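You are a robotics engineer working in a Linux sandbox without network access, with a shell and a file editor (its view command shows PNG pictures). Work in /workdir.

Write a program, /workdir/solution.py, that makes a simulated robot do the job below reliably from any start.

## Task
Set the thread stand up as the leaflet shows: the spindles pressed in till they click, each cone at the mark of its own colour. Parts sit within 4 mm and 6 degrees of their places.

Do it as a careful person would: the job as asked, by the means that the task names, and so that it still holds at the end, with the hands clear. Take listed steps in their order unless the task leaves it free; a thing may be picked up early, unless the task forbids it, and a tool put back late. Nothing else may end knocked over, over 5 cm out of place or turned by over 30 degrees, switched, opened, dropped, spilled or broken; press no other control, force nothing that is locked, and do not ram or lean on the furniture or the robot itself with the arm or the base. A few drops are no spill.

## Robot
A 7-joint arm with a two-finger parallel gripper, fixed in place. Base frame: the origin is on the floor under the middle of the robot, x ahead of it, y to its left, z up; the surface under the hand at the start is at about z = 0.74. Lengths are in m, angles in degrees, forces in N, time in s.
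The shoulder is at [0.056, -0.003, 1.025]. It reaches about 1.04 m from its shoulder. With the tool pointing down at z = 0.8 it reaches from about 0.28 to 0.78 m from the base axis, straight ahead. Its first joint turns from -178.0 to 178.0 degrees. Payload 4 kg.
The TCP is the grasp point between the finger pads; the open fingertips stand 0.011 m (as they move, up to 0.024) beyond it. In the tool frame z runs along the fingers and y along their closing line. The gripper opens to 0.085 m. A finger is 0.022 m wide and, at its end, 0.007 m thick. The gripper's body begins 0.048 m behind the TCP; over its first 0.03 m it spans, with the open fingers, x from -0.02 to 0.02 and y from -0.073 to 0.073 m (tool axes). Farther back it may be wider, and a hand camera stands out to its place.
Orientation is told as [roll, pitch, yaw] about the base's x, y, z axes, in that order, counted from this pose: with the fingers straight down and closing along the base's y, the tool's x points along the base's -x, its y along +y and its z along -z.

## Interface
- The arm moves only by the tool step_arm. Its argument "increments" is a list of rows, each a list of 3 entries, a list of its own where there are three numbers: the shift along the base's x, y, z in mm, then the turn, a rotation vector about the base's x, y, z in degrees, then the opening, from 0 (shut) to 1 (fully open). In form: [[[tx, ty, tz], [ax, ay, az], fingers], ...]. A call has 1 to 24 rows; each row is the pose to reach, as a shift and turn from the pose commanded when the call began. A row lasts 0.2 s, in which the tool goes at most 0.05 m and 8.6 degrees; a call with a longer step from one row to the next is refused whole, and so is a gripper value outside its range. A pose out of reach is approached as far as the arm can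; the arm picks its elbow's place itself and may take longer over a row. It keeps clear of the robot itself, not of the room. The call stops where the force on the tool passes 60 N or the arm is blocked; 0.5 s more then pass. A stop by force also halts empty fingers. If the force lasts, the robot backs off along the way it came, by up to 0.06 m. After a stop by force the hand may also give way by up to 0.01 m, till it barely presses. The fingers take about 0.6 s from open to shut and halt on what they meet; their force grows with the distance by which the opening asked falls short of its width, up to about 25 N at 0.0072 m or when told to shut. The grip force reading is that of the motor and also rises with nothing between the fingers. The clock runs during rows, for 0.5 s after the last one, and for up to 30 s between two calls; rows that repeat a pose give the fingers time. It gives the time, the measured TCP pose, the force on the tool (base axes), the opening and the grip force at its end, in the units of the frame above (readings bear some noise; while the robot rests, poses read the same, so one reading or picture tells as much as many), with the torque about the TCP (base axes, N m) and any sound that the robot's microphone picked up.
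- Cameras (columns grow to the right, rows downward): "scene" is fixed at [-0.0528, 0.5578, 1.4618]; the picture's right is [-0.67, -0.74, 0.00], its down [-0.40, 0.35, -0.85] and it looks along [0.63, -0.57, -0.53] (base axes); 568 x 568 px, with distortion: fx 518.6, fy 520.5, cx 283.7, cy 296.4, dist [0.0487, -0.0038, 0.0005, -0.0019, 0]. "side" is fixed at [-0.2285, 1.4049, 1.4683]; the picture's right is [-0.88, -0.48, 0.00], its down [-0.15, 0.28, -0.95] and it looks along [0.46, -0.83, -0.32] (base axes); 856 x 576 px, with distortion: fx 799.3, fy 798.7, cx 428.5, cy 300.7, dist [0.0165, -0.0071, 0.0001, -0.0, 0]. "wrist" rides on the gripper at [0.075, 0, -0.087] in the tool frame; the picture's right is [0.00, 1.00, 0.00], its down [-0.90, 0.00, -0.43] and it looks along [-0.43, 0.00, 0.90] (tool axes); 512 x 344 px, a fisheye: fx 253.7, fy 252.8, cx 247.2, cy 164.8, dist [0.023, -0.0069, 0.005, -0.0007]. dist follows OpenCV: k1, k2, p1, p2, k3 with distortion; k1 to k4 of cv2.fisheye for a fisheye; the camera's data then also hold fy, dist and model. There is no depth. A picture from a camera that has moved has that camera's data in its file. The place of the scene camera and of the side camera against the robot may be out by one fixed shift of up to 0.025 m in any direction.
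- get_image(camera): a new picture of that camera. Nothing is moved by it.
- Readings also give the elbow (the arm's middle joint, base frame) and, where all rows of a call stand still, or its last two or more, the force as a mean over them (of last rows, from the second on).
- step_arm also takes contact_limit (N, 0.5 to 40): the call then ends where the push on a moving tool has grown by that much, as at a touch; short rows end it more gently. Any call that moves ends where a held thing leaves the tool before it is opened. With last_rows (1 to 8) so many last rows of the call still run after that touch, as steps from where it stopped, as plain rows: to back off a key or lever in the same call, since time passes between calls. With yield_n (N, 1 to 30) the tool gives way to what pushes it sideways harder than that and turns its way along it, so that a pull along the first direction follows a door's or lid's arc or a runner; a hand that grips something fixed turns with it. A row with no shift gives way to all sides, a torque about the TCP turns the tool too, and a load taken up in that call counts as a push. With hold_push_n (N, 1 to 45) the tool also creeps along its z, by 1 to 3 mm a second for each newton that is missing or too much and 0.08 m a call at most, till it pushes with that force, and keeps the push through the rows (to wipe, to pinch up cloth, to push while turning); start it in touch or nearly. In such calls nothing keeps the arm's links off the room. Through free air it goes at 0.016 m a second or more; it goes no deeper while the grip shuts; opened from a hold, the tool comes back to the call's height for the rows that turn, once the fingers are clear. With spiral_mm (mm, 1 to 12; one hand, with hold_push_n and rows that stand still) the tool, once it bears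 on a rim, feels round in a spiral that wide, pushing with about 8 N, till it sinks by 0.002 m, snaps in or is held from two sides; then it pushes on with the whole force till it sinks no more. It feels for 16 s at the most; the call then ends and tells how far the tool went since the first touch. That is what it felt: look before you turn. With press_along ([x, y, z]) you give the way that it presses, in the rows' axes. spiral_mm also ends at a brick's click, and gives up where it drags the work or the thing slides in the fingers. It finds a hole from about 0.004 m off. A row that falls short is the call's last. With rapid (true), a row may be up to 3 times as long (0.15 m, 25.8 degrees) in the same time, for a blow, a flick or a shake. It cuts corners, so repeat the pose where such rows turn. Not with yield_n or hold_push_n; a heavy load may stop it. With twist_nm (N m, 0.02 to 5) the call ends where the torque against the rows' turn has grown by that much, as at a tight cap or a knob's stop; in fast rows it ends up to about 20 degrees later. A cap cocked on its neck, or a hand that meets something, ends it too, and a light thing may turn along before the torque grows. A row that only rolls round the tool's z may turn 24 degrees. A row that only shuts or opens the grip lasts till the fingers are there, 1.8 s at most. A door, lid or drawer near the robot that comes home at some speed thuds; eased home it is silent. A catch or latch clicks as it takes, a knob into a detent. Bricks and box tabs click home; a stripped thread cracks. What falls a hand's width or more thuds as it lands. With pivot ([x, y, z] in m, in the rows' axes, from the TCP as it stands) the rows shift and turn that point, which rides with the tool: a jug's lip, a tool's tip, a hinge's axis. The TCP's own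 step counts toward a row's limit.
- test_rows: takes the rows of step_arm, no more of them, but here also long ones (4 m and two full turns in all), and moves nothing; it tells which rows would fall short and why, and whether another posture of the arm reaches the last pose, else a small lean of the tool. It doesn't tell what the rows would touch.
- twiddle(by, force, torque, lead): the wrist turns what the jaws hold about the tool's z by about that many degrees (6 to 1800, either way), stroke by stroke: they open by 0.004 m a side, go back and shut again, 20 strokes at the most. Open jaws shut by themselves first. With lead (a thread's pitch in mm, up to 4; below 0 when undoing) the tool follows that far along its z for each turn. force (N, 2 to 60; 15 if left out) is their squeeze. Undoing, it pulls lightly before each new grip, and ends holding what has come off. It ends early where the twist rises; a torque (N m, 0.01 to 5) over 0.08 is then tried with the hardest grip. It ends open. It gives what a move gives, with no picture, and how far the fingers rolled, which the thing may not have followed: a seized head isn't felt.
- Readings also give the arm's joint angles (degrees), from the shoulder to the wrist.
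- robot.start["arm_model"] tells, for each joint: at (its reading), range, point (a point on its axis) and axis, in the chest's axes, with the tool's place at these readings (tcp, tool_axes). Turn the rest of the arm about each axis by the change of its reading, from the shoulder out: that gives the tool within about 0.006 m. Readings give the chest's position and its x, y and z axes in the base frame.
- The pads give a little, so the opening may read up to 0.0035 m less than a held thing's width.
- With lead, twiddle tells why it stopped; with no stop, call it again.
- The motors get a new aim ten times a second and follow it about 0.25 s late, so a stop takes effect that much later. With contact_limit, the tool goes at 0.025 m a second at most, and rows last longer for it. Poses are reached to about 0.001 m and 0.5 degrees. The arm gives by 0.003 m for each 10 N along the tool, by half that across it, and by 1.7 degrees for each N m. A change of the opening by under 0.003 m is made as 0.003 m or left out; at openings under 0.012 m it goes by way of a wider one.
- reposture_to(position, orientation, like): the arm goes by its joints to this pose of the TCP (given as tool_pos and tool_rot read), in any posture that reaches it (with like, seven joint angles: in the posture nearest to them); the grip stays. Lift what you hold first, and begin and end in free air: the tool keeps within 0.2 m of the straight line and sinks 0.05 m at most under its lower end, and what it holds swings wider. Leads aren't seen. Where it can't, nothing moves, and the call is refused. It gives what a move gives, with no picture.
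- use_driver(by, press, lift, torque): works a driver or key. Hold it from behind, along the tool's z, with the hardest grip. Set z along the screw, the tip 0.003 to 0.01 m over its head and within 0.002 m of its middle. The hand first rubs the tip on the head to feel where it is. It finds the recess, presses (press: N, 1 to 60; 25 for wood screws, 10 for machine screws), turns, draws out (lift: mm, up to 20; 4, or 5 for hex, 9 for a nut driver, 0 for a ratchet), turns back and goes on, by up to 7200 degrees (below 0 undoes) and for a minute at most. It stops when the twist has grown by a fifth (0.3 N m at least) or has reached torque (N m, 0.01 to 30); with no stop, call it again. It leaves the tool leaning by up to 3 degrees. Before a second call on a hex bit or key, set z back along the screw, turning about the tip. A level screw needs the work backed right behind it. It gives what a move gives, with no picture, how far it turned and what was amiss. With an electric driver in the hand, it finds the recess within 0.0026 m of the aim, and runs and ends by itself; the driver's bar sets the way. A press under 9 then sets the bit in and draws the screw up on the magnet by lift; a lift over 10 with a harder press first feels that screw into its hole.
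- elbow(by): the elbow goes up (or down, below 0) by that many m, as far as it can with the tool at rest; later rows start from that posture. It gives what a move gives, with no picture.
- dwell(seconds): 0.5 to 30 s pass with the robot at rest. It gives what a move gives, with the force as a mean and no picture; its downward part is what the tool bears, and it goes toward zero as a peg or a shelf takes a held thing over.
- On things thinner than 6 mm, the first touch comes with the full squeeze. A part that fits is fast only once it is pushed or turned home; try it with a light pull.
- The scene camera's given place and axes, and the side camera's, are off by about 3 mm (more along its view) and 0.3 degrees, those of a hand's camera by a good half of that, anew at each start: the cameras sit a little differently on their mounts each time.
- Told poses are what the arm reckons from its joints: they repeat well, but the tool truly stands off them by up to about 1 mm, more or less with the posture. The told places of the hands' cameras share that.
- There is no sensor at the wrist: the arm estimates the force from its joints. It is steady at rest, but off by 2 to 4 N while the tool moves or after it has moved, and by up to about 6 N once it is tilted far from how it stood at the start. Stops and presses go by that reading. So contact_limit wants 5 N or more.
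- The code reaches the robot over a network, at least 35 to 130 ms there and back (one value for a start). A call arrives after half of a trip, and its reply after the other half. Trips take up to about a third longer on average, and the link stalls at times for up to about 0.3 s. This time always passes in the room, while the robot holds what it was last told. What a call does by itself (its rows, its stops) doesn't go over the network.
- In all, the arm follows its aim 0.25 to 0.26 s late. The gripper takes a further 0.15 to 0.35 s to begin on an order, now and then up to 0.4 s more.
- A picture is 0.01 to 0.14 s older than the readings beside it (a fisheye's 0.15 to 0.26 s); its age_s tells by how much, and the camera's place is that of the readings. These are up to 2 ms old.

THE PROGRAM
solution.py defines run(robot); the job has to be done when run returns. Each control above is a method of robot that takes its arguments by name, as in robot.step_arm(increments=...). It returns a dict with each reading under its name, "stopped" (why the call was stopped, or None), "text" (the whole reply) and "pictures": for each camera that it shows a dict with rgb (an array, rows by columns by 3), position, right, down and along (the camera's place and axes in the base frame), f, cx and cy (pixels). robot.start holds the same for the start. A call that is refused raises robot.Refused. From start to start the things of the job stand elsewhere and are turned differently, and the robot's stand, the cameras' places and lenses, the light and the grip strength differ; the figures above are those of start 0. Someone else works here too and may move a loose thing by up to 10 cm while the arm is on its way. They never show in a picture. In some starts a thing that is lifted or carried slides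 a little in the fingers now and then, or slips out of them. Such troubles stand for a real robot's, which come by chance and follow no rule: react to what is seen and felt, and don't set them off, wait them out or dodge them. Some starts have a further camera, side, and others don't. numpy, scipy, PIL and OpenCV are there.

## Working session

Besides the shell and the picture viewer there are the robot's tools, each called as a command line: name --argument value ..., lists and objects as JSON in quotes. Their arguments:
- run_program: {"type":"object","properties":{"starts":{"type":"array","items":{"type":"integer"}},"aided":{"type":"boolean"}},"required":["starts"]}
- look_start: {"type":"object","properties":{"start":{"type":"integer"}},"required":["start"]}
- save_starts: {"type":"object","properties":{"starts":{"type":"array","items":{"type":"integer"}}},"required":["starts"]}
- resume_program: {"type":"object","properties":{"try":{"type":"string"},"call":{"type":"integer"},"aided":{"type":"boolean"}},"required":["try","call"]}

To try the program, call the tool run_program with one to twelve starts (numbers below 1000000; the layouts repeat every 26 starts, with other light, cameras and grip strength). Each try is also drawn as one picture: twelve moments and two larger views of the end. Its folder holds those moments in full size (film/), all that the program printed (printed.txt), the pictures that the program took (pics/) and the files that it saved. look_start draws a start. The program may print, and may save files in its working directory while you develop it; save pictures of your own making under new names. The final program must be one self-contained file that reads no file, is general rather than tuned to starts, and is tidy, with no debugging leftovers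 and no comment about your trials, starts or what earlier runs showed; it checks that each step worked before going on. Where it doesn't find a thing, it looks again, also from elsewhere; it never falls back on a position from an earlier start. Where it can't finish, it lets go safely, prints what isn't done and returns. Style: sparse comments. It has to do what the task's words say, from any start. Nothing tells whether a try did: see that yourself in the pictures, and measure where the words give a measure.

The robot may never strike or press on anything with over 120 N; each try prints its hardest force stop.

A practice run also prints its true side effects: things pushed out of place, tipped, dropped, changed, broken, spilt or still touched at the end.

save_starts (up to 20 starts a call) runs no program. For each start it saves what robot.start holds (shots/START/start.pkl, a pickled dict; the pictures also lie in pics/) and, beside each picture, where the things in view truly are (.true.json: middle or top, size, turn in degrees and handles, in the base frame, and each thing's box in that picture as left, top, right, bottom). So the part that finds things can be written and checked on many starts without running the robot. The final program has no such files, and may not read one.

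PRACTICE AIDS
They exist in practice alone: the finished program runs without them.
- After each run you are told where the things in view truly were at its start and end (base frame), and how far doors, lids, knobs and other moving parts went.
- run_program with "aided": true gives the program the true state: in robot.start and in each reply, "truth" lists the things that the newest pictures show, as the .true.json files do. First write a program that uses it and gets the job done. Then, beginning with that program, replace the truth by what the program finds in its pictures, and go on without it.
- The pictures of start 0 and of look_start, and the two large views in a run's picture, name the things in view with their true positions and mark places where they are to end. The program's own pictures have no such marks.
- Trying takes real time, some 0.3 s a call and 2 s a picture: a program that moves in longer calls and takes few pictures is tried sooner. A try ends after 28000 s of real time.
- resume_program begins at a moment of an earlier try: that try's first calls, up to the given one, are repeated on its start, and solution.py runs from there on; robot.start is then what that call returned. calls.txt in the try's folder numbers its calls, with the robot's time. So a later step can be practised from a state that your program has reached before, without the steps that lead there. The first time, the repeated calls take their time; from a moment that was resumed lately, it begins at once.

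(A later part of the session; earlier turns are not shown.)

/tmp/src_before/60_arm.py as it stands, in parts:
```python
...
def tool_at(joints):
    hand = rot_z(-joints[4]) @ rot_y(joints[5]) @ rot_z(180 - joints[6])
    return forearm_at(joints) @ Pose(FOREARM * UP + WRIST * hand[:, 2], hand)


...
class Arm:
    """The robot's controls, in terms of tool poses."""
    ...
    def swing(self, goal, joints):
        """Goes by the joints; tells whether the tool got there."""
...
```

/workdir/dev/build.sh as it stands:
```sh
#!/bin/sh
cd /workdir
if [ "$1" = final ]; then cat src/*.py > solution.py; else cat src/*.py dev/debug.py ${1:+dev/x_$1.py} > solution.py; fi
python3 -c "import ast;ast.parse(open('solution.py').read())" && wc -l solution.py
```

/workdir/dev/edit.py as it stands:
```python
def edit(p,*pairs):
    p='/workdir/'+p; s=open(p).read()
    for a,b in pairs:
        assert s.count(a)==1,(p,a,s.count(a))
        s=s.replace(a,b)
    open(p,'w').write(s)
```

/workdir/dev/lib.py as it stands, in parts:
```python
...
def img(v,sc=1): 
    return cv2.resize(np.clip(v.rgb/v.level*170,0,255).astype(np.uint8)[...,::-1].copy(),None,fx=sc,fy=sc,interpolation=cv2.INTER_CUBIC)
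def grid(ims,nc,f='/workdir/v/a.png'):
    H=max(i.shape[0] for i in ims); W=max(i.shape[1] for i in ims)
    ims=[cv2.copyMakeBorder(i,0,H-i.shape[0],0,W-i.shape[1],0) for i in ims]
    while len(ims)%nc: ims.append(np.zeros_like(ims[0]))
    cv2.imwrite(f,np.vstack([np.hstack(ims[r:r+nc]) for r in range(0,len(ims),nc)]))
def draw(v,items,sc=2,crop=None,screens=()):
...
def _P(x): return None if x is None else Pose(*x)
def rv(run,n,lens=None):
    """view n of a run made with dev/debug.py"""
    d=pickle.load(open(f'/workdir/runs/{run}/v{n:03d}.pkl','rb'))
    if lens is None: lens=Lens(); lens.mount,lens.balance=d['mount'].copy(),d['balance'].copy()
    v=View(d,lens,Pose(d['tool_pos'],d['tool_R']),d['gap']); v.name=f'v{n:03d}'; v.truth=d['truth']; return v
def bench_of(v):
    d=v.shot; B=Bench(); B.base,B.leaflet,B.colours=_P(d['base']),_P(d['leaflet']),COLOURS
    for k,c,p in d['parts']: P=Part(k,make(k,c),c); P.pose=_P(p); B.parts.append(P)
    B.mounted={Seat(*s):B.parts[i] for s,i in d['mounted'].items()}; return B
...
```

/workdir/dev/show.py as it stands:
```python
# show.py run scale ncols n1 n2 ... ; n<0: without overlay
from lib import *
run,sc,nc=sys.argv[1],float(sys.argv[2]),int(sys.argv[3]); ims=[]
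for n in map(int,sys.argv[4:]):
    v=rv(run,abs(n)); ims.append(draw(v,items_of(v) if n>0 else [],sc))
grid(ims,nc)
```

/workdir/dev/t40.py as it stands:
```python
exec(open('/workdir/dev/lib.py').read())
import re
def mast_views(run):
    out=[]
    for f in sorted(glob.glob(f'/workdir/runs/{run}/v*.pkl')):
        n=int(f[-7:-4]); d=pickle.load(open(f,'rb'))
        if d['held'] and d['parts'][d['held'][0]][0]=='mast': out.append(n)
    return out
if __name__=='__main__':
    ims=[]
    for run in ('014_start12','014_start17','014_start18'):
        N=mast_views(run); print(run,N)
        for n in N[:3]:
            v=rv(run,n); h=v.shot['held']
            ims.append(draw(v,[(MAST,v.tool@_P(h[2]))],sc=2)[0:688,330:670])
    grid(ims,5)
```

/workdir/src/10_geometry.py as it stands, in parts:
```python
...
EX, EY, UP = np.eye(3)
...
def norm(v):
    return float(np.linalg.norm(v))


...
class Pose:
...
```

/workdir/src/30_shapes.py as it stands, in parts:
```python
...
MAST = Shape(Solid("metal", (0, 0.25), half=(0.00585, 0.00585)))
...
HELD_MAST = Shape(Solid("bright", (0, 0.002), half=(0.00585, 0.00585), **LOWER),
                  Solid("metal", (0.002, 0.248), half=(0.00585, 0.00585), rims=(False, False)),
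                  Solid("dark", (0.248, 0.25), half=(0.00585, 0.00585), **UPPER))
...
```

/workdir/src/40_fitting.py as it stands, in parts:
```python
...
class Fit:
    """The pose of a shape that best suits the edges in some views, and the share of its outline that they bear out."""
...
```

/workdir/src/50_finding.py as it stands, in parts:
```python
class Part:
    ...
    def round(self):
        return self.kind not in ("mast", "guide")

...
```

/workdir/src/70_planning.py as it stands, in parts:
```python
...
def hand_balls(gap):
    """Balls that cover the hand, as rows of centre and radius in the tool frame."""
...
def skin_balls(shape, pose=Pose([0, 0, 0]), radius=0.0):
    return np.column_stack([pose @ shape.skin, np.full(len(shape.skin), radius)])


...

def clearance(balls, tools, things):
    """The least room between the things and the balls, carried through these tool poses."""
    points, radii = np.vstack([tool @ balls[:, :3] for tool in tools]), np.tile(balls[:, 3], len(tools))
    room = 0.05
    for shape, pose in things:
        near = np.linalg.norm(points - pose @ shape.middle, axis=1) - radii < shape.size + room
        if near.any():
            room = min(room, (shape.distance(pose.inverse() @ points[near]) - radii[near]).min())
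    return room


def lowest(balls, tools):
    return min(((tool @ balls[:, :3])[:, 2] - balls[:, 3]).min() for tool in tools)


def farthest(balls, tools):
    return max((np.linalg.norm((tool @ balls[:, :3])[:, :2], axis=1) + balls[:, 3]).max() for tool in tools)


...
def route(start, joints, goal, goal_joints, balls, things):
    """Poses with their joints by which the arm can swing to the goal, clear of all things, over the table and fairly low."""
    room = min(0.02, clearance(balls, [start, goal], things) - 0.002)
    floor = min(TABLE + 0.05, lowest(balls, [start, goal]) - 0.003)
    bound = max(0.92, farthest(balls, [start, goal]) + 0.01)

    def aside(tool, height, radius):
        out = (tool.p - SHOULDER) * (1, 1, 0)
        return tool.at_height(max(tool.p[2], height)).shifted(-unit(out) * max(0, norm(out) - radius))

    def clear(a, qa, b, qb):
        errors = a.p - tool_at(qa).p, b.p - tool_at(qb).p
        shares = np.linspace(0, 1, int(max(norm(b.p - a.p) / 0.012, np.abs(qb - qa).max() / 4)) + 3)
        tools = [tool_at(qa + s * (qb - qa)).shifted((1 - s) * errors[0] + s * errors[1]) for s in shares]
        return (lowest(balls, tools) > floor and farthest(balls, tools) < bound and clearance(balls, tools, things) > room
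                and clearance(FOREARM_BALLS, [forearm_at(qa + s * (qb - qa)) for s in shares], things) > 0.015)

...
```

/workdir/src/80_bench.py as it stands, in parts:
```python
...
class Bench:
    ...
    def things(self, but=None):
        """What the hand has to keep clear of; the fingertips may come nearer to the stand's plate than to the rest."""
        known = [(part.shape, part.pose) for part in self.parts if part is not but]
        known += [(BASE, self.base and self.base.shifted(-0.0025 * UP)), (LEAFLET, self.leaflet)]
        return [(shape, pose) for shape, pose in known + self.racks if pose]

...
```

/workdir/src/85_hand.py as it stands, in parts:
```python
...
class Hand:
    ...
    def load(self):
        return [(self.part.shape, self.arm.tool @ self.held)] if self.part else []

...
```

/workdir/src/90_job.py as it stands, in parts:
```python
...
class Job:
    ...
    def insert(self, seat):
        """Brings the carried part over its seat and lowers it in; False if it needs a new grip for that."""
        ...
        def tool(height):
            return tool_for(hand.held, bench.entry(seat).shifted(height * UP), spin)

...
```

```bash
cd /workdir && sed -n 838,862p runs/016_start11/log.txt | cut -c1-175; cat dev/t41.py; python3 - <<'E'
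import pickle,glob
last=None
for n in range(85,116):
    d=pickle.load(open(f'/workdir/runs/016_start11/v{n:03d}.pkl','rb'))
    b=[t for t in d['truth'] if 'base' in t['name']]
    print(n,[round(x,3) for x in d['tool_pos']],b and (b[0]['centre'],b[0].get('yaw')))
E
```

```text
  load True sup 0.48 foot moved 0.7,-0.7,0.1 at 699.2,-215.7,924.3 tilt 0.2 yaw 4.8 ERR -0.8,-0.7,0.3 truetilt 0 trueyaw 5.0 foot 698.9,-215.4,799.3
      #565 t882 repo 657.2,-59.7,1045.0 r -0,-20,16 F 1,-2,-0 gap 12.1    dq 2
    pic v178 #566
  load True sup 0.51 foot moved 1.0,-0.9,-0.2 at 658.4,-60.6,938.2 tilt 0.2 yaw 16.2 ERR -0.6,-0.6,0.2 truetilt 0 trueyaw 16.0 foot 657.9,-60.8,813.2
  base True 600.0,-76.7,740.4 15.85 sup 0.70 len 326
      #567 t883 step 656.1,-59.6,1024.8 r 0,-20,16 F 0,-1,0 gap 12.1    
    pic v179 #568
  load True sup 0.52 foot moved 9.0,-1.1,-3.1 at 653.3,-61.4,917.9 tilt 2.4 yaw 16.0 ERR -3.7,-2.4,-0.1 truetilt 0 trueyaw 16.0 foot 648.2,-63.0,793.0
  base True 600.2,-76.9,740.5 15.81 sup 0.64 len 309,326
      #569 t884 step 656.3,-60.5,1023.6 r 0,-22,16 F 0,0,-0 gap 12.1    
 sink from entry 657.9,-60.5,787.5
      #570 t885 step 656.2,-60.8,1018.9 r 0,-22,16 F 1,-1,2 gap 12.1 {'contact_limit': 6}  stopped in row 1: the force on the tool changed by as much as was aske 
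      #571 t886 step 656.1,-60.8,1018.8 r 0,-22,16 F 0,-1,2 gap 12.1 {'contact_limit': 6}  stopped in row 1: the force on the tool changed by as much as was aske 
      #572 t887 step 656.4,-60.8,1023.8 r 0,-22,16 F 2,-1,0 gap 12.1    
      #573 t888 step 658.3,-59.9,1023.3 r 0,-22,16 F -0,-1,0 gap 12.1    
      #574 t890 step 658.4,-59.9,1018.8 r 0,-22,16 F 1,-2,1 gap 12.1 {'contact_limit': 6}  stopped in row 1: the force on the tool changed by as much as was aske 
      #575 t891 step 658.9,-59.7,1018.8 r 0,-22,16 F 1,-1,1 gap 12.1 {'contact_limit': 6}  stopped in row 1: the force on the tool changed by as much as was aske 
      #576 t892 step 659.0,-59.7,1023.0 r 0,-22,16 F 0,-2,-1 gap 12.1    
      #577 t893 step 654.4,-60.9,1023.7 r 0,-22,16 F 2,-2,0 gap 12.1    
      #578 t894 step 654.1,-60.7,1018.7 r 0,-22,16 F 0,-0,2 gap 12.1 {'contact_limit': 6}  stopped in row 1: the force on the tool changed by as much as was aske 
      #579 t895 step 654.4,-59.9,1018.3 r -0,-23,16 F 0,-1,-1 gap 12.1 {'contact_limit': 6}  stopped in row 1: the force on the tool changed by as much as was aske 
      #580 t896 step 654.2,-60.0,1023.7 r -0,-23,16 F 2,-1,-0 gap 12.1    
      #581 t897 step 655.6,-58.7,1023.1 r 0,-22,16 F 0,-1,0 gap 12.1    
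      #582 t898 step 656.0,-58.9,1018.6 r 0,-22,16 F 2,-2,1 gap 12.1 {'contact_limit': 6}  stopped in row 1: the force on the tool changed by as much as was aske 
      #583 t899 step 656.4,-58.9,1018.5 r 0,-22,16 F 0,-1,2 gap 12.1 {'contact_limit': 6}  stopped in row 1: the force on the tool changed by as much as was aske 
exec(open('/workdir/dev/t40.py').read().split("if __name__")[0])
runs=[f'014_start{s}' for s in (7,10,12,17,18,32,34,40)]+[f'009_start{s}' for s in (0,1,14,15,20,6,8,9)]+['012_start1','013_start1']
cache='/workdir/dev/mastviews.pk'
if not os.path.exists(cache): pickle.dump({r:mast_views(r) for r in runs},open(cache,'wb'))
MV=pickle.load(open(cache,'rb'))
def fit(v,shape,sw,sl):
    h=v.shot['held']; pose=v.tool@_P(h[2]); closing=v.tool.R@EY
    axes=np.column_stack([np.cross(closing,pose.axis),closing,pose.axis])
    return Fit(shape,pose,[v],(0.0008,0.0004,sl),(0.4,sw,0.01),axes,pose@(h[3]*UP)),pose
for r in runs:
    for n in MV[r]:
        v=rv(r,n); T=[t for t in v.truth if t['name']=='guide mast']
        if not T: continue
        t=T[0]; s=f"{r[1:3]}/{r[9:]:2} {n:3} tt{t.get('tilt',0):2}"
        for sh,sw,sl in ((HELD_MAST,1.5,0.004),(HELD_MAST,1.8,0.004)):
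            f,p0=fit(v,sh or MAST,sw or 1,sl or 1e-3); p=f.pose if sh else p0
            e=(p@MAST.middle-t['centre'])*1e3; s+=f" |{e[0]:5.1f}{e[2]:5.1f} t{p.tilt:3.1f}"
        print(s)
85 [np.float64(0.608), np.float64(0.046), np.float64(0.851)] ([0.628, -0.05, 0.763], -90.0)
86 [np.float64(0.608), np.float64(0.046), np.float64(0.848)] ([0.628, -0.05, 0.763], -90.0)
87 [np.float64(0.609), np.float64(0.045), np.float64(0.843)] ([0.628, -0.05, 0.763], -90.0)
88 [np.float64(0.608), np.float64(0.045), np.float64(0.893)] ([0.628, -0.05, 0.763], -90.0)
89 [np.float64(0.582), np.float64(0.076), np.float64(0.918)] ([0.628, -0.05, 0.763], -90.0)
90 [np.float64(0.573), np.float64(0.222), np.float64(0.86)] ([0.628, -0.05, 0.763], -90.0)
91 [np.float64(0.599), np.float64(0.191), np.float64(0.836)] ([0.628, -0.05, 0.763], -90.0)
92 [np.float64(0.599), np.float64(0.192), np.float64(0.785)] ([0.628, -0.05, 0.763], -90.0)
93 [np.float64(0.599), np.float64(0.192), np.float64(0.836)] ([0.628, -0.05, 0.763], -90.0)
94 [np.float64(0.625), np.float64(-0.084), np.float64(0.915)] ([0.628, -0.05, 0.763], -90.0)
95 [np.float64(0.565), np.float64(-0.154), np.float64(0.943)] ([0.628, -0.05, 0.763], -90.0)
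96 [np.float64(0.628), np.float64(-0.084), np.float64(0.95)] ([0.628, -0.05, 0.763], -90.0)
97 [np.float64(0.583), np.float64(-0.036), np.float64(0.943)] ([0.628, -0.05, 0.763], -90.0)
98 [np.float64(0.666), np.float64(-0.124), np.float64(0.864)] ([0.628, -0.05, 0.763], -90.0)
99 [np.float64(0.626), np.float64(-0.126), np.float64(0.839)] ([0.628, -0.05, 0.763], -90.0)
100 [np.float64(0.626), np.float64(-0.126), np.float64(0.79)] ([0.628, -0.05, 0.763], -90.0)
101 [np.float64(0.626), np.float64(-0.126), np.float64(0.84)] ([0.628, -0.05, 0.763], -90.0)
102 [np.float64(0.473), np.float64(-0.045), np.float64(0.805)] ([0.614, -0.073, 0.763], -74.0)
103 [np.float64(0.582), np.float64(0.496), np.float64(0.857)] []
104 [np.float64(0.612), np.float64(0.471), np.float64(0.832)] []
105 [np.float64(0.614), np.float64(0.474), np.float64(0.779)] []
106 [np.float64(0.615), np.float64(0.474), np.float64(0.828)] []
107 [np.float64(0.611), np.float64(-0.151), np.float64(0.904)] ([0.614, -0.073, 0.763], -74.0)
108 [np.float64(0.276), np.float64(-0.406), np.float64(1.071)] []
109 [np.float64(0.402), np.float64(-0.307), np.float64(1.07)] ([0.614, -0.073, 0.763], -74.0)
110 [np.float64(0.486), np.float64(-0.172), np.float64(1.07)] ([0.614, -0.073, 0.763], -74.0)
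111 [np.float64(0.52), np.float64(0.001), np.float64(1.07)] ([0.614, -0.073, 0.763], -74.0)
112 [np.float64(0.492), np.float64(0.158), np.float64(1.07)] ([0.614, -0.073, 0.763], -74.0)
113 [np.float64(0.412), np.float64(0.296), np.float64(1.07)] []
114 [np.float64(0.624), np.float64(-0.172), np.float64(0.904)] ([0.614, -0.073, 0.763], -74.0)
115 [np.float64(0.624), np.float64(-0.173), np.float64(0.886)] ([0.614, -0.073, 0.763], -74.0)
```

```bash
cd /workdir && sed -n 459,491p runs/016_start11/log.txt | cut -c1-175; cd dev && python3 show.py 016_start11 1.3 2 100 101 102 179 && echo ok
```

```text
== mount holder ('holder', 2) try 2 t 514.8 call 312
      #313 t520 step 583.0,-35.2,942.3 r 0,-15,12 F 2,-1,0 gap 48.4    
 plan holder lean 95 h 0.028 at 626.0,-123.6,776.9 tilt 82.6 head -87 ERR -0.0,-0.6,-1.1 truetilt 83
      #314 t524 repo 779.3,3.4,1025.5 r 20,-46,-13 F 1,-1,0 gap 48.4    dq 3
      #315 t527 repo 861.9,-107.4,1070.5 r 42,-53,-61 F -1,-1,-1 gap 48.4    dq 0
      #316 t529 repo 802.5,-202.2,980.0 r 30,-39,-84 F 1,-2,1 gap 48.4    dq 1
      #317 t532 repo 666.5,-124.4,863.7 r 0,-12,-87 F 1,-1,1 gap 48.4    dq 1
    pic v098 #318
      #319 t533 step 666.1,-124.1,878.3 r 0,-12,-87 F 1,-0,1 gap 48.4    
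      #320 t534 step 625.7,-126.8,878.5 r 0,-12,-87 F 1,-1,1 gap 48.4    
      #321 t535 step 626.3,-126.2,838.6 r 0,-12,-87 F 0,-0,1 gap 48.4    
    pic v099 #322
  track holder proof 0.27 by 0.21,0.41 len 218,250 at 625.7,-123.0,778.1 tilt 83.8 head -85 ERR -0.3,-0.0,0.1 truetilt 83 
      #323 t536 step 626.4,-126.8,840.0 r 0,-11,-85 F 2,-1,-1 gap 48.4    
      #324 t539 step 625.9,-126.3,789.8 r -0,-11,-85 F 1,-1,2 gap 48.4 {'contact_limit': 8}   
    pic v100 #325
  track holder proof 0.38 by 0.11,0.49,0.41 len 218,250,322 at 625.7,-123.6,778.5 tilt 83.2 head -86 ERR -0.3,-0.6,0.5 truetilt 83 
      #326 t541 step 626.0,-126.2,790.3 r -0,-11,-85 F 1,-1,2 gap 28.4    
      #327 t543 step 626.1,-125.9,839.8 r -0,-11,-85 F 2,-1,-1 gap 28.4 {'contact_limit': 8}   
    pic v101 #328
  load True sup 0.64 foot moved 0.3,-0.3,0.0 at 625.5,-123.0,828.4 tilt 83.0 head -85 ERR -0.5,-1.0,0.4 truetilt 82 foot 623.7,-100.8,825.6
== park call 328
      #329 t546 repo 739.3,-186.7,893.3 r 6,-40,-52 F -0,-2,0 gap 28.4    dq 1
      #330 t550 repo 783.6,-93.9,917.4 r -13,-47,5 F 1,-2,0 gap 28.4    dq 0
      #331 t553 repo 677.7,1.2,854.1 r -19,-26,51 F 1,-1,0 gap 28.4    dq 1
      #332 t556 repo 472.9,-45.0,804.8 r 0,2,83 F 2,0,0 gap 28.4    dq 2
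    pic v102 #333
  load True sup 0.84 foot moved 2.3,-0.4,-0.4 at 472.5,-52.4,794.8 tilt 96.1 head 83 ERR 0.5,-0.4,0.8 truetilt 95 foot 469.8,-74.6,797.2
      #334 t558 step 474.0,-45.2,764.1 r 0,2,83 F 1,-1,2 gap 28.4 {'contact_limit': 6}  stopped in row 3: the force on the tool changed by as much as was aske 
      #335 t560 step 474.0,-45.2,764.1 r 0,2,83 F 1,-1,1 gap 48.0    
      #336 t561 step 473.8,-45.2,814.3 r 0,2,83 F 1,-1,-0 gap 48.0    
 done Seat(kind='holder', slot=2) False clicked False
== mount holder ('holder', 0) try 1 t 561.1 call 336
ok
```

View /workdir/v/a.png

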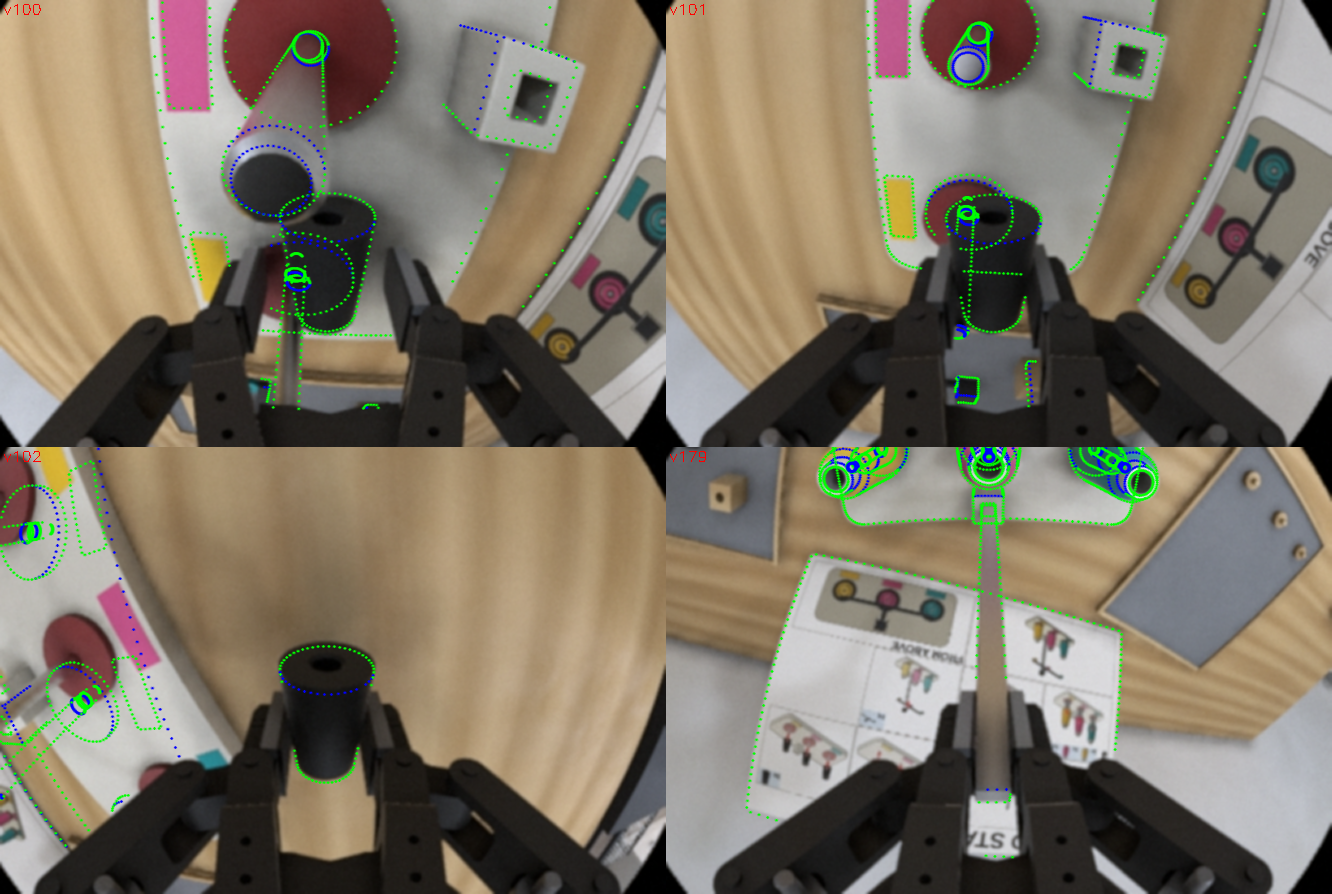

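```bash
cd /workdir && cat > dev/t50.py <<'E'
exec(open('/workdir/dev/lib.py').read())
a,b=rv('016_start11',101),rv('016_start11',102); B=bench_of(a); h=a.shot['held']
balls=np.vstack([hand_balls(round(a.gap,3)),skin_balls(B.parts[h[0]].shape,_P(h[1]),0.003)])
th=B.things(); qa,qb=a.shot['J'],b.shot['J']; print(qa,qb)
print('ends',clearance(balls,[a.tool],th),clearance(balls,[b.tool],th), a.tool.p-tool_at(qa).p,b.tool.p-tool_at(qb).p)
for s in np.linspace(0,1,41):
    t=tool_at(qa+s*(qb-qa)); c=[(clearance(balls,[t],[x]),i) for i,x in enumerate(th)]; m=min(c); print(f'{s:.2f}',t.p*1e3,f'{m[0]*1e3:.0f}',th[m[1]][1].p*1e3)
E
python3 dev/t50.py; sed -n 329,334p runs/016_start11/calls.txt | cut -c1-300
```

```text
[ -17.7   48.1  -20.6   76.8 -149.2  -59.2  -98. ] [ -3.7  34.2   1.8 111.1   1.6  34.8 -92.8]
ends -0.002532402793774589 0.05 [-0.  0.  0.] [ 0.  0. -0.]
0.00 [ 629.01 -126.09  836.98] -0 [ 613.63 -150.39  746.17]
0.03 [ 639.43 -139.78  839.75] -0 [ 613.63 -150.39  746.17]
0.05 [ 650.26 -152.    843.62] 4 [ 613.63 -150.39  746.17]
0.08 [ 661.4  -162.63  848.41] 16 [ 613.63 -150.39  746.17]
0.10 [ 672.74 -171.57  853.96] 26 [ 613.63 -150.39  746.17]
0.12 [ 684.18 -178.73  860.08] 37 [ 613.63 -150.39  746.17]
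0.15 [ 695.58 -184.07  866.62] 50 [ 613.63 -150.39  746.17]
0.18 [ 706.83 -187.57  873.37] 50 [734.06 329.05 743.89]
0.20 [ 717.79 -189.22  880.18] 50 [734.06 329.05 743.89]
0.23 [ 728.34 -189.06  886.86] 50 [734.06 329.05 743.89]
0.25 [ 738.33 -187.13  893.27] 50 [734.06 329.05 743.89]
0.28 [ 747.63 -183.5   899.25] 50 [734.06 329.05 743.89]
0.30 [ 756.12 -178.28  904.66] 50 [734.06 329.05 743.89]
0.33 [ 763.67 -171.59  909.38] 50 [734.06 329.05 743.89]
0.35 [ 770.15 -163.56  913.31] 50 [734.06 329.05 743.89]
0.38 [ 775.47 -154.35  916.35] 50 [734.06 329.05 743.89]
0.40 [ 779.5  -144.12  918.44] 48 [774.25 -39.48 744.35]
0.43 [ 782.18 -133.06  919.52] 47 [774.25 -39.48 744.35]
0.45 [ 783.4  -121.37  919.56] 47 [774.25 -39.48 744.35]
0.48 [ 783.11 -109.23  918.56] 46 [774.25 -39.48 744.35]
0.50 [781.26 -96.86 916.53] 47 [774.25 -39.48 744.35]
0.53 [777.81 -84.45 913.48] 48 [774.25 -39.48 744.35]
0.55 [772.74 -72.21 909.48] 50 [734.06 329.05 743.89]
0.58 [766.04 -60.34 904.59] 50 [734.06 329.05 743.89]
0.60 [757.72 -49.03 898.89] 50 [734.06 329.05 743.89]
0.62 [747.82 -38.47 892.49] 49 [613.59 -50.39 746.17]
0.65 [736.38 -28.83 885.5 ] 46 [613.59 -50.39 746.17]
0.68 [723.46 -20.26 878.05] 43 [613.59 -50.39 746.17]
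0.70 [709.14 -12.92 870.26] 42 [613.59 -50.39 746.17]
0.73 [693.5   -6.92 862.29] 42 [613.59 -50.39 746.17]
0.75 [676.66  -2.39 854.29] 29 [613.55  49.61 746.17]
0.78 [658.73   0.6  846.41] 19 [613.55  49.61 746.17]
0.80 [639.84   1.98 838.81] 16 [613.55  49.61 746.17]
0.83 [620.13   1.69 831.64] 16 [613.59 -50.39 746.17]
0.85 [599.76  -0.28 825.05] 12 [613.59 -50.39 746.17]
0.88 [578.87  -3.94 819.19] 11 [613.59 -50.39 746.17]
0.90 [557.63  -9.28 814.21] 17 [613.59 -50.39 746.17]
0.93 [536.21 -16.26 810.22] 32 [613.59 -50.39 737.67]
0.95 [514.78 -24.81 807.35] 37 [613.59 -50.39 737.67]
0.98 [493.49 -34.86 805.71] 50 [734.06 329.05 743.89]
1.00 [472.52 -46.31 805.39] 50 [734.06 329.05 743.89]
329 546.2 s reposture_to
330 549.6 s reposture_to
331 553.2 s reposture_to
332 555.8 s reposture_to
333 555.8 s get_image
334 558.4 s step_arm
```

```bash
cd /workdir && python3 - <<'E'
import pickle,glob,os
import numpy as np
for r in sorted(glob.glob('runs/0*')):
    fs=sorted(glob.glob(r+'/v*.pkl'))
    if len(fs)<60: continue
    last=None; s=''
    for f in fs[::2]:
        d=pickle.load(open(f,'rb'))
        b=[t for t in d['truth'] if 'base' in t['name']]
        if not b: continue
        c=np.array(b[0]['centre']); y=b[0].get('yaw')
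        if last is not None and (np.linalg.norm(c-last[0])>0.003 or abs(y-last[1])>1.5): s+=f" {os.path.basename(f)[:4]}:{np.round((c-last[0])[:2]*1e3)} {y-last[1]}"
        last=c,y
    print(r[5:],len(fs),s)
E
```

```text
008_start1 120 
009_start0 240 
009_start1 241 
009_start14 76 
009_start15 246 
009_start20 244 
009_start9 235 
010_start8 413 
011_start8 92 
012_start1 169 
013_start1 60 
014_start10 146 
014_start12 139 
014_start17 182 
014_start18 181 
014_start32 147 
014_start34 152 
014_start40 161 
014_start7 163 
015_start11 70 
015_start13 229 
015_start16 73 
015_start19 125  v123:[-2. 17.] -1.0 v125:[-123. -268.] 25.0
016_start11 223  v107:[-14. -23.] 16.0
016_start16 192 
016_start19 262 
016_start21 221 
```

```bash
cd /workdir && cat > dev/x_swing.py <<'E'

def run(robot):
    arm=Arm(robot); qa=arm.joints.copy(); qb=np.array([-3.7,34.2,1.8,111.1,1.6,34.8,-92.8])
    for s in np.linspace(0.1,0.8,8):
        q=qa+s*(qb-qa); arm.swing(tool_at(q),q)
        L=robot.get_image(camera='scene'); T=L['truth']; T=T['things'] if isinstance(T,dict) else T
        print(round(s,2),np.round(arm.tool.p*1e3),[(t['centre'],t.get('yaw')) for t in T if 'base' in t['name']])
E
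dev/build.sh swing
```

```text
1802 solution.py
```

resume_program --try "016_start11" --call 331 --aided true

```text
start 11: the program ran to its end; ended at 561 s after 16 calls; force stops 0; side effects: cone holder2 is still touched; picture: runs/017_start11/film.png
truly, at the start (base frame, m): guide mast middle [0.69, -0.351, 0.871], turned -97.0 degrees; thread guide middle [0.595, -0.4, 0.758], turned -97.0 degrees; felt pad middle [0.547, 0.37, 0.758], turned -102.0 degrees; cone holder middle [0.531, 0.48, 0.762], turned 109.0 degrees; teal thread cone middle [0.716, 0.252, 0.8], turned -102.0 degrees; felt pad middle [0.53, 0.291, 0.758], turned -102.0 degrees; cone holder middle [0.617, 0.478, 0.762], turned -13.0 degrees; pink thread cone middle [0.699, 0.174, 0.8], turned -102.0 degrees; felt pad middle [0.514, 0.213, 0.758], turned -102.0 degrees; cone holder middle [0.602, 0.194, 0.768], turned -102.0 degrees; yellow thread cone middle [0.733, 0.33, 0.8], turned -102.0 degrees; spool spindle middle [0.532, -0.322, 0.793], turned -97.0 degrees; spool spindle middle [0.524, -0.391, 0.793], turned -97.0 degrees; spool spindle middle [0.516, -0.461, 0.793], turned -97.0 degrees; cone tray middle [0.633, 0.27, 0.752], turned -102.0 degrees
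truly, at the end (base frame, m): guide mast middle [0.689, -0.352, 0.871], turned -97.0 degrees; thread guide middle [0.595, -0.4, 0.758], turned -97.0 degrees; felt pad middle [0.584, 0.02, 0.763], turned -155.0 degrees; cone holder middle [0.531, 0.48, 0.762], turned 109.0 degrees; teal thread cone middle [0.716, 0.252, 0.8], turned -102.0 degrees; felt pad middle [0.607, -0.077, 0.763], turned -119.0 degrees; cone holder middle [0.617, 0.478, 0.762], turned -13.0 degrees; pink thread cone middle [0.7, 0.174, 0.8], turned -102.0 degrees; felt pad middle [0.63, -0.176, 0.763], turned -176.0 degrees; cone holder middle [0.515, -0.032, 0.796], turned -15.0 degrees; yellow thread cone middle [0.733, 0.33, 0.8], turned -102.0 degrees; spool spindle middle [0.63, -0.175, 0.793], turned -122.0 degrees; spool spindle middle [0.585, 0.02, 0.793], turned -34.0 degrees; spool spindle middle [0.607, -0.078, 0.793], turned -44.0 degrees; thread stand base middle [0.621, -0.074, 0.763], turned -77.0 degrees; cone tray middle [0.633, 0.269, 0.752], turned -102.0 degrees
0.1 [660.   3. 846.] [([0.638, -0.078, 0.763], -84.0)]
0.2 [642.   3. 838.] [([0.638, -0.078, 0.763], -84.0)]
0.3 [628.   1. 838.] [([0.631, -0.076, 0.763], -81.0)]
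0.4 [604.  -3. 827.] [([0.621, -0.074, 0.763], -77.0)]
0.5 [579.  -4. 819.] [([0.621, -0.074, 0.763], -77.0)]
0.6 [558. -10. 814.] [([0.621, -0.074, 0.763], -77.0)]
0.7 [536. -17. 810.] [([0.621, -0.074, 0.763], -77.0)]
0.8 [515. -25. 808.] [([0.621, -0.074, 0.763], -77.0)]
```

```bash
cd /workdir && python3 - <<'E'
import sys; sys.path.insert(0,'dev')
from edit import edit
edit('src/70_planning.py',
('''def clearance(balls, tools, things):
    """The least room between the things and the balls, carried through these tool poses."""
    points, radii = np.vstack([tool @ balls[:, :3] for tool in tools]), np.tile(balls[:, 3], len(tools))
''','''def clearance(balls, tools, things, margins=0.0):
    """The least room between the things and the balls, carried through these tool poses, beyond the margin for each."""
    points = np.vstack([tool @ balls[:, :3] for tool in tools])
    radii = np.add.outer(np.broadcast_to(margins, len(tools)), balls[:, 3]).ravel()
'''),
('''    room = min(0.02, clearance(balls, [start, goal], things) - 0.002)
''','''    ends = [(end.p, clearance(balls, [end], things) - 0.002) for end in (start, goal)]
'''),
('''        return (lowest(balls, tools) > floor and farthest(balls, tools) < bound and clearance(balls, tools, things) > room
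''','''        # only straight over the ends may the hand be as near to things as it is there
        margins = [min(0.02, *[room + 0.4 * norm((tool.p - p)[:2]) for p, room in ends]) for tool in tools]
        return (lowest(balls, tools) > floor and farthest(balls, tools) < bound and clearance(balls, tools, things, margins) > 0
'''))
E
cat dev/t47.py; cat > dev/t51.py <<'E'
exec(open('/workdir/dev/lib.py').read())
for n in (178,179):
    v=rv('016_start11',n); h=rv('016_start11',177).shot['held']; g=_P(h[2]); pivot=g@(h[3]*UP); closing=v.tool.R@EY
    t=[t for t in v.truth if t['name']=='guide mast'][0]; ims=[]
    for by in (0,-0.015,-0.03,0.015):
        pose=v.tool@g@Pose(by*UP); axes=np.column_stack([np.cross(closing,pose.axis),closing,pose.axis])
        f=Fit(HELD_MAST,pose,[v],(0.0008,0.0004,0.004),(0.4,1.5,0.01),axes,v.tool@pivot)
        print(n,by,f'{f.support:.2f}',(f.pose@MAST.middle-t['centre'])*1e3,f'{f.pose.tilt:.1f}')
        im=draw(v,[(HELD_MAST,f.pose)],4); ims.append(im[:420,850:1150])
ims.append(img(v,4)[:420,850:1150]); grid(ims,5)
E
python3 dev/t51.py
```

```text
exec(open('/workdir/dev/lib.py').read())
# in-hand fits on logged views: python t47.py run n...
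class FA: pass
def hand_of(v):
    B=bench_of(v); H=Hand.__new__(Hand); H.bench=B; h=v.shot['held']; H.part=B.parts[h[0]]; H.held=H.gripped=_P(h[2]); H.pivot=H.held@(h[3]*UP)
    H.arm=FA(); H.arm.gap=H.grip_gap=v.gap; return H
_FI=Fit.__init__; ALL=[]
def _fi(s,*a,**k): _FI(s,*a,**k); ALL.append(s)
Fit.__init__=_fi
if __name__=='__main__':
  for run in sys.argv[1:]:
    for f in sorted(glob.glob(f'/workdir/runs/{run}/v*.pkl')):
        d=pickle.load(open(f,'rb'))
        if not d['held'] or d['parts'][d['held'][0]][0] not in('spindle','mast') or d['gap']<0.004: continue
        v=rv(run,int(f[-7:-4])); H=hand_of(v); ALL.clear(); t0=time.time(); H.see_load(v); m=(v.tool@H.held)@H.part.shape.middle
        T=[t for t in v.truth if NAMES.get(t['name'])==H.part.kind]
        if not T: continue
        t=min(T,key=lambda t:norm(m-t['centre'])); e=(m-t['centre'])*1e3; S=[x.support for x in ALL]
        if norm(e)>4 or max(S[1:])>S[0]: print(run[-7:],v.name,H.part.kind,'sup',np.round(S[:4],2),'n',len(S),'max %.2f'%max(S),'err',np.round(e),'tilt %.0f/%s'%((v.tool@H.held).tilt,t.get('tilt')),'%.1fs'%(time.time()-t0))
178 0 0.67 [-0.6  -0.64  0.16] 0.2
178 -0.015 0.51 [  1.13  -0.11 -12.78] 0.9
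178 -0.03 0.51 [ -3.61  -1.54 -32.01] 1.4
178 0.015 0.51 [-2.14 -1.06 10.28] 1.0
179 0 0.62 [-3.72 -2.38 -0.11] 2.4
179 -0.015 0.53 [ -1.92  -1.78 -16.08] 1.1
179 -0.03 0.52 [ -0.06  -1.15 -29.95] 0.1
179 0.015 0.52 [-1.62 -1.68 16.33] 1.3
```

View /workdir/v/a.png

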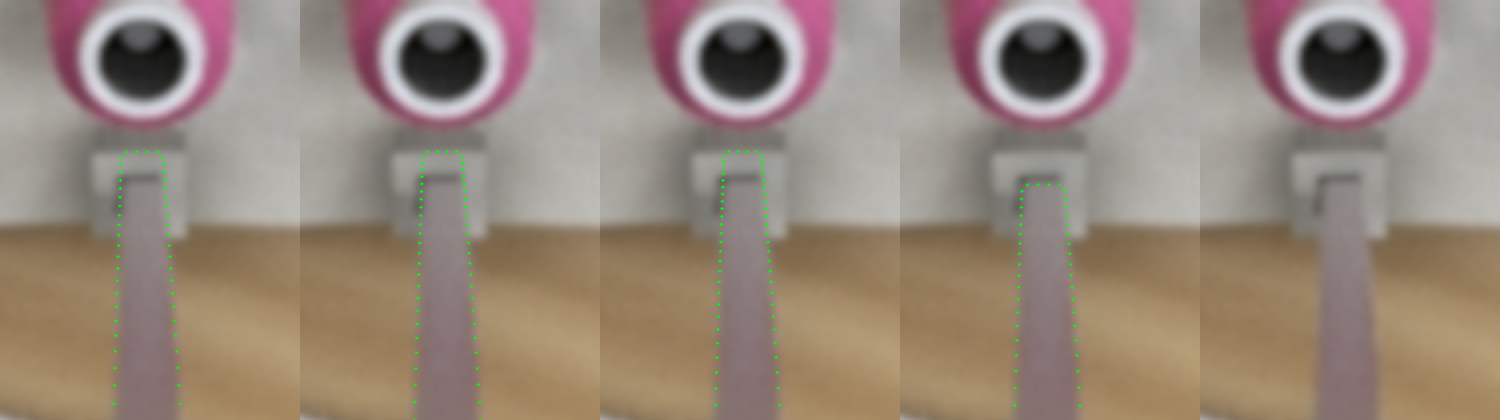

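```bash
cd /workdir && cat > dev/t52.py <<'E'
exec(open('/workdir/dev/lib.py').read())
from multiprocessing import Pool
def one(run):
    out=[]; g0=None; prev=None
    for f in sorted(glob.glob(f'/workdir/runs/{run}/v*.pkl')):
        d=pickle.load(open(f,'rb'))
        if not d['held'] or d['parts'][d['held'][0]][0]!='mast' or d['gap']<0.004: g0=None; continue
        v=rv(run,int(f[-7:-4])); h=d['held']
        if g0 is None: g0=_P(h[2]); piv=g0@(h[3]*UP)
        T=[t for t in v.truth if t['name']=='guide mast']
        if not T: continue
        t=T[0]; closing=v.tool.R@EY; pose=v.tool@g0; axes=np.column_stack([np.cross(closing,pose.axis),closing,pose.axis])
        s=f"{run[1:3]}/{run[9:]:2} {v.name} z{(pose.p[2]-.787)*1e3:4.0f} tt{t.get('tilt',0):2} prior {((pose@MAST.middle-t['centre'])@axes[:,0])*1e3:5.1f}"
        for sw,db in ((1.5,1),(0.5,1),(0.6,3)):
            ft=Fit(HELD_MAST,pose,[v],(0.0008*db,0.0004,0.004*db),(0.4,sw*db,0.01),axes,v.tool@piv)
            s+=f" | {ft.support:.2f} {((ft.pose@MAST.middle-t['centre'])@axes[:,0])*1e3:5.1f} t{ft.pose.tilt:3.1f}"
        out.append(s)
    return out
runs=[os.path.basename(r) for p in ('009*','012*','014*','015_start13','016*') for r in sorted(glob.glob('/workdir/runs/'+p))]
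with Pool(2) as P:
    for o in P.imap(one,runs):
        for s in o[:7]: print(s)
E
python3 dev/t52.py
```

```text
09/0  v122 z  17 tt 0 prior  -0.4 | 0.50   0.3 t0.2 | 0.50   0.3 t0.2 | 0.51   0.5 t0.2
09/0  v123 z  25 tt 0 prior   0.3 | 0.65   0.4 t0.2 | 0.65   0.4 t0.1 | 0.68  -0.6 t0.5
09/0  v124 z   7 tt 2 prior   0.1 | 0.66   0.1 t1.9 | 0.66   0.1 t1.9 | 0.69  -0.7 t2.2
09/1  v123 z  16 tt 0 prior   0.1 | 0.73   0.3 t0.4 | 0.73   0.3 t0.4 | 0.73   1.5 t0.8
09/1  v124 z  25 tt 0 prior   0.3 | 0.69  -0.1 t0.2 | 0.69  -0.1 t0.2 | 0.69  -0.4 t0.1
09/1  v125 z   6 tt 0 prior   0.1 | 0.67   0.0 t0.2 | 0.67   0.0 t0.2 | 0.64  -1.1 t0.2
09/15 v130 z  18 tt 0 prior  -0.8 | 0.58  -0.2 t0.3 | 0.58  -0.2 t0.3 | 0.61   1.1 t0.7
09/15 v131 z  26 tt 0 prior  -0.7 | 0.65  -1.0 t0.2 | 0.65  -1.0 t0.2 | 0.66  -1.8 t0.4
09/15 v132 z   3 tt 2 prior  -0.6 | 0.73  -0.6 t2.4 | 0.73  -0.6 t2.3 | 0.74  -1.4 t2.7
09/20 v123 z  16 tt 0 prior   0.7 | 0.69   0.7 t0.2 | 0.69   0.7 t0.2 | 0.69   0.3 t0.3
09/20 v124 z  26 tt 0 prior   0.6 | 0.60   0.5 t0.3 | 0.60   0.6 t0.3 | 0.63   0.1 t0.3
09/20 v125 z   6 tt 0 prior   1.1 | 0.58   1.2 t0.2 | 0.58   1.2 t0.3 | 0.65   0.4 t0.3
09/9  v119 z  14 tt 0 prior   2.8 | 0.74   1.9 t0.2 | 0.74   1.9 t0.2 | 0.74   1.9 t0.2
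09/9  v120 z  23 tt 0 prior   1.7 | 0.78   0.7 t0.2 | 0.78   0.7 t0.3 | 0.79   0.3 t0.3
09/9  v121 z   4 tt 0 prior   1.7 | 0.74   0.6 t0.2 | 0.74   0.6 t0.3 | 0.75  -0.0 t0.5
14/10 v131 z  18 tt 0 prior  -0.4 | 0.66  -1.1 t0.3 | 0.65  -1.1 t0.3 | 0.66  -1.1 t0.3
14/10 v132 z  27 tt 0 prior   0.4 | 0.65  -0.3 t0.2 | 0.65  -0.3 t0.1 | 0.65  -0.2 t0.2
14/10 v133 z   4 tt 0 prior  -0.2 | 0.74  -0.8 t0.6 | 0.73  -0.8 t0.6 | 0.73  -1.0 t0.7
14/12 v124 z  16 tt 0 prior   1.0 | 0.64   1.0 t0.6 | 0.64   1.0 t0.5 | 0.65   2.0 t0.9
14/12 v125 z  25 tt 0 prior   0.7 | 0.66   0.5 t0.2 | 0.66   0.5 t0.2 | 0.66   0.3 t0.8
14/12 v126 z   9 tt 2 prior   1.3 | 0.68   1.2 t1.5 | 0.68   1.2 t1.5 | 0.68   1.0 t1.6
14/17 v163 z  16 tt 0 prior   2.1 | 0.64   1.8 t0.2 | 0.64   1.9 t0.2 | 0.65   2.2 t0.2
14/17 v164 z  25 tt 0 prior   1.4 | 0.73   0.9 t0.3 | 0.73   0.9 t0.3 | 0.72   0.5 t0.4
14/17 v165 z   5 tt 0 prior   1.5 | 0.68   1.1 t0.3 | 0.69   1.0 t0.3 | 0.68   0.8 t0.4
14/17 v166 z  17 tt 1 prior   3.5 | 0.75   0.4 t0.8 | 0.72   2.3 t0.4 | 0.75   0.2 t0.8
14/17 v167 z   5 tt 0 prior   4.1 | 0.65   1.7 t0.4 | 0.65   1.7 t0.6 | 0.65   1.4 t0.5
14/17 v168 z  26 tt 3 prior   8.1 | 0.74   2.6 t1.7 | 0.69   5.4 t0.2 | 0.74   2.5 t1.6
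14/17 v169 z   4 tt 1 prior   6.6 | 0.73  -0.2 t0.2 | 0.66   3.9 t2.8 | 0.73  -0.2 t0.2
14/18 v156 z  14 tt 0 prior   1.2 | 0.66   0.3 t0.5 | 0.66   0.3 t0.4 | 0.66   0.4 t0.5
14/18 v157 z  24 tt 0 prior   1.9 | 0.72   1.1 t0.2 | 0.73   1.1 t0.2 | 0.72   0.8 t0.3
14/18 v158 z   5 tt 2 prior   1.4 | 0.66   0.5 t2.2 | 0.66   0.5 t2.2 | 0.68  -0.3 t2.5
14/18 v159 z  26 tt 0 prior   5.7 | 0.73   0.5 t0.4 | 0.67   3.1 t1.6 | 0.74  -0.3 t0.4
14/18 v160 z   3 tt 0 prior   5.1 | 0.69   0.2 t0.4 | 0.60   3.0 t1.8 | 0.71  -0.6 t0.5
14/32 v132 z  13 tt 0 prior   1.5 | 0.67   0.4 t0.5 | 0.66   0.5 t0.4 | 0.66   0.3 t0.4
14/32 v133 z  22 tt 0 prior   2.1 | 0.69   1.5 t0.3 | 0.69   1.5 t0.3 | 0.69   0.6 t0.6
14/32 v134 z   7 tt 2 prior   1.9 | 0.67   1.0 t1.6 | 0.67   0.9 t1.7 | 0.67   0.3 t1.9
14/34 v129 z  16 tt 0 prior   1.7 | 0.68   1.3 t0.4 | 0.68   1.3 t0.4 | 0.69   1.2 t0.4
14/34 v130 z  25 tt 0 prior   2.0 | 0.65   1.7 t0.1 | 0.65   1.7 t0.1 | 0.66   1.0 t0.3
14/34 v131 z   3 tt 0 prior   2.0 | 0.67   1.9 t0.2 | 0.68   1.9 t0.1 | 0.70   1.2 t0.4
14/40 v141 z  19 tt 0 prior  -0.2 | 0.54   0.9 t0.4 | 0.54   0.9 t0.4 | 0.56   2.8 t0.7
14/40 v142 z  26 tt 0 prior  -0.1 | 0.63   0.1 t0.0 | 0.63   0.1 t0.1 | 0.66   0.8 t0.3
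14/40 v143 z   8 tt 0 prior   0.1 | 0.63   0.8 t0.2 | 0.63   0.8 t0.2 | 0.66   1.1 t0.7
14/7  v140 z  17 tt 0 prior   1.3 | 0.56   1.1 t0.2 | 0.56   1.1 t0.1 | 0.56   1.3 t0.2
14/7  v141 z  25 tt 0 prior   1.2 | 0.72   1.1 t0.1 | 0.72   1.2 t0.1 | 0.73   0.5 t0.4
14/7  v142 z   6 tt 0 prior   0.9 | 0.64   1.0 t0.2 | 0.64   1.0 t0.1 | 0.64   0.4 t0.3
15/13 v189 z  15 tt 0 prior   0.8 | 0.64   0.8 t0.0 | 0.64   0.8 t0.0 | 0.64   0.8 t0.1
15/13 v199 z  44 tt85 prior   4.6 | 0.51   9.7 t92.9 | 0.51   6.0 t95.0 | 0.73  12.8 t93.7
15/13 v200 z   9 tt90 prior  -0.7 | 0.57   8.1 t88.4 | 0.43   1.7 t92.1 | 0.74  12.5 t88.9
15/13 v206 z   8 tt90 prior  -0.3 | 0.41   3.3 t86.8 | 0.36   1.4 t89.2 | 0.65  10.5 t84.8
15/13 v207 z  22 tt180 prior  -3.0 | 0.79  -0.7 t0.5 | 0.74  -1.8 t2.5 | 0.80   0.7 t0.6
15/13 v208 z   5 tt180 prior  -2.6 | 0.74  -0.5 t0.3 | 0.69  -1.5 t2.1 | 0.73   1.4 t0.2
16/11 v169 z  17 tt 0 prior  -0.8 | 0.52  -0.4 t0.3 | 0.52  -0.4 t0.3 | 0.51   0.0 t0.5
16/11 v177 z  13 tt 0 prior  -0.8 | 0.47  -0.9 t0.2 | 0.47  -0.8 t0.2 | 0.47  -0.2 t0.5
16/11 v178 z  26 tt 0 prior  -0.4 | 0.67  -0.8 t0.2 | 0.66  -0.7 t0.2 | 0.68  -0.3 t0.4
16/11 v179 z   6 tt 0 prior   0.0 | 0.62  -4.2 t2.4 | 0.65   0.1 t0.1 | 0.62  -3.7 t2.6
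16/11 v180 z  26 tt 2 prior   6.6 | 0.62   1.6 t0.4 | 0.56   4.4 t1.8 | 0.64   0.5 t0.6
16/11 v181 z   5 tt 2 prior   6.2 | 0.64   0.1 t0.5 | 0.61   3.7 t1.7 | 0.64  -0.6 t0.6
16/11 v182 z  25 tt 6 prior  12.2 | 0.60   3.4 t1.3 | 0.48   9.1 t2.2 | 0.60   2.2 t0.9
16/16 v161 z  18 tt 0 prior  -1.5 | 0.65  -1.6 t0.2 | 0.65  -1.5 t0.2 | 0.65  -1.6 t0.2
16/16 v169 z  12 tt 0 prior  -0.9 | 0.56  -1.4 t0.1 | 0.56  -1.4 t0.1 | 0.56  -2.0 t0.3
16/16 v170 z  26 tt 0 prior  -1.3 | 0.70  -1.9 t0.2 | 0.70  -1.9 t0.2 | 0.72  -2.5 t0.3
16/16 v171 z   6 tt 0 prior  -1.4 | 0.70  -1.6 t0.1 | 0.70  -1.6 t0.1 | 0.72  -1.8 t0.2
16/21 v165 z  16 tt 0 prior  -0.7 | 0.70  -0.5 t0.2 | 0.70  -0.4 t0.2 | 0.70  -0.4 t0.3
16/21 v173 z  31 tt 0 prior   0.2 | 0.58  -2.7 t1.4 | 0.60  -1.2 t0.5 | 0.58  -3.2 t1.3
16/21 v174 z  25 tt 1 prior   0.4 | 0.81  -1.0 t0.7 | 0.81  -1.1 t0.8 | 0.81  -1.0 t0.7
16/21 v175 z   6 tt 1 prior   0.8 | 0.70   0.4 t0.6 | 0.70   0.4 t0.6 | 0.70   0.1 t0.7
```

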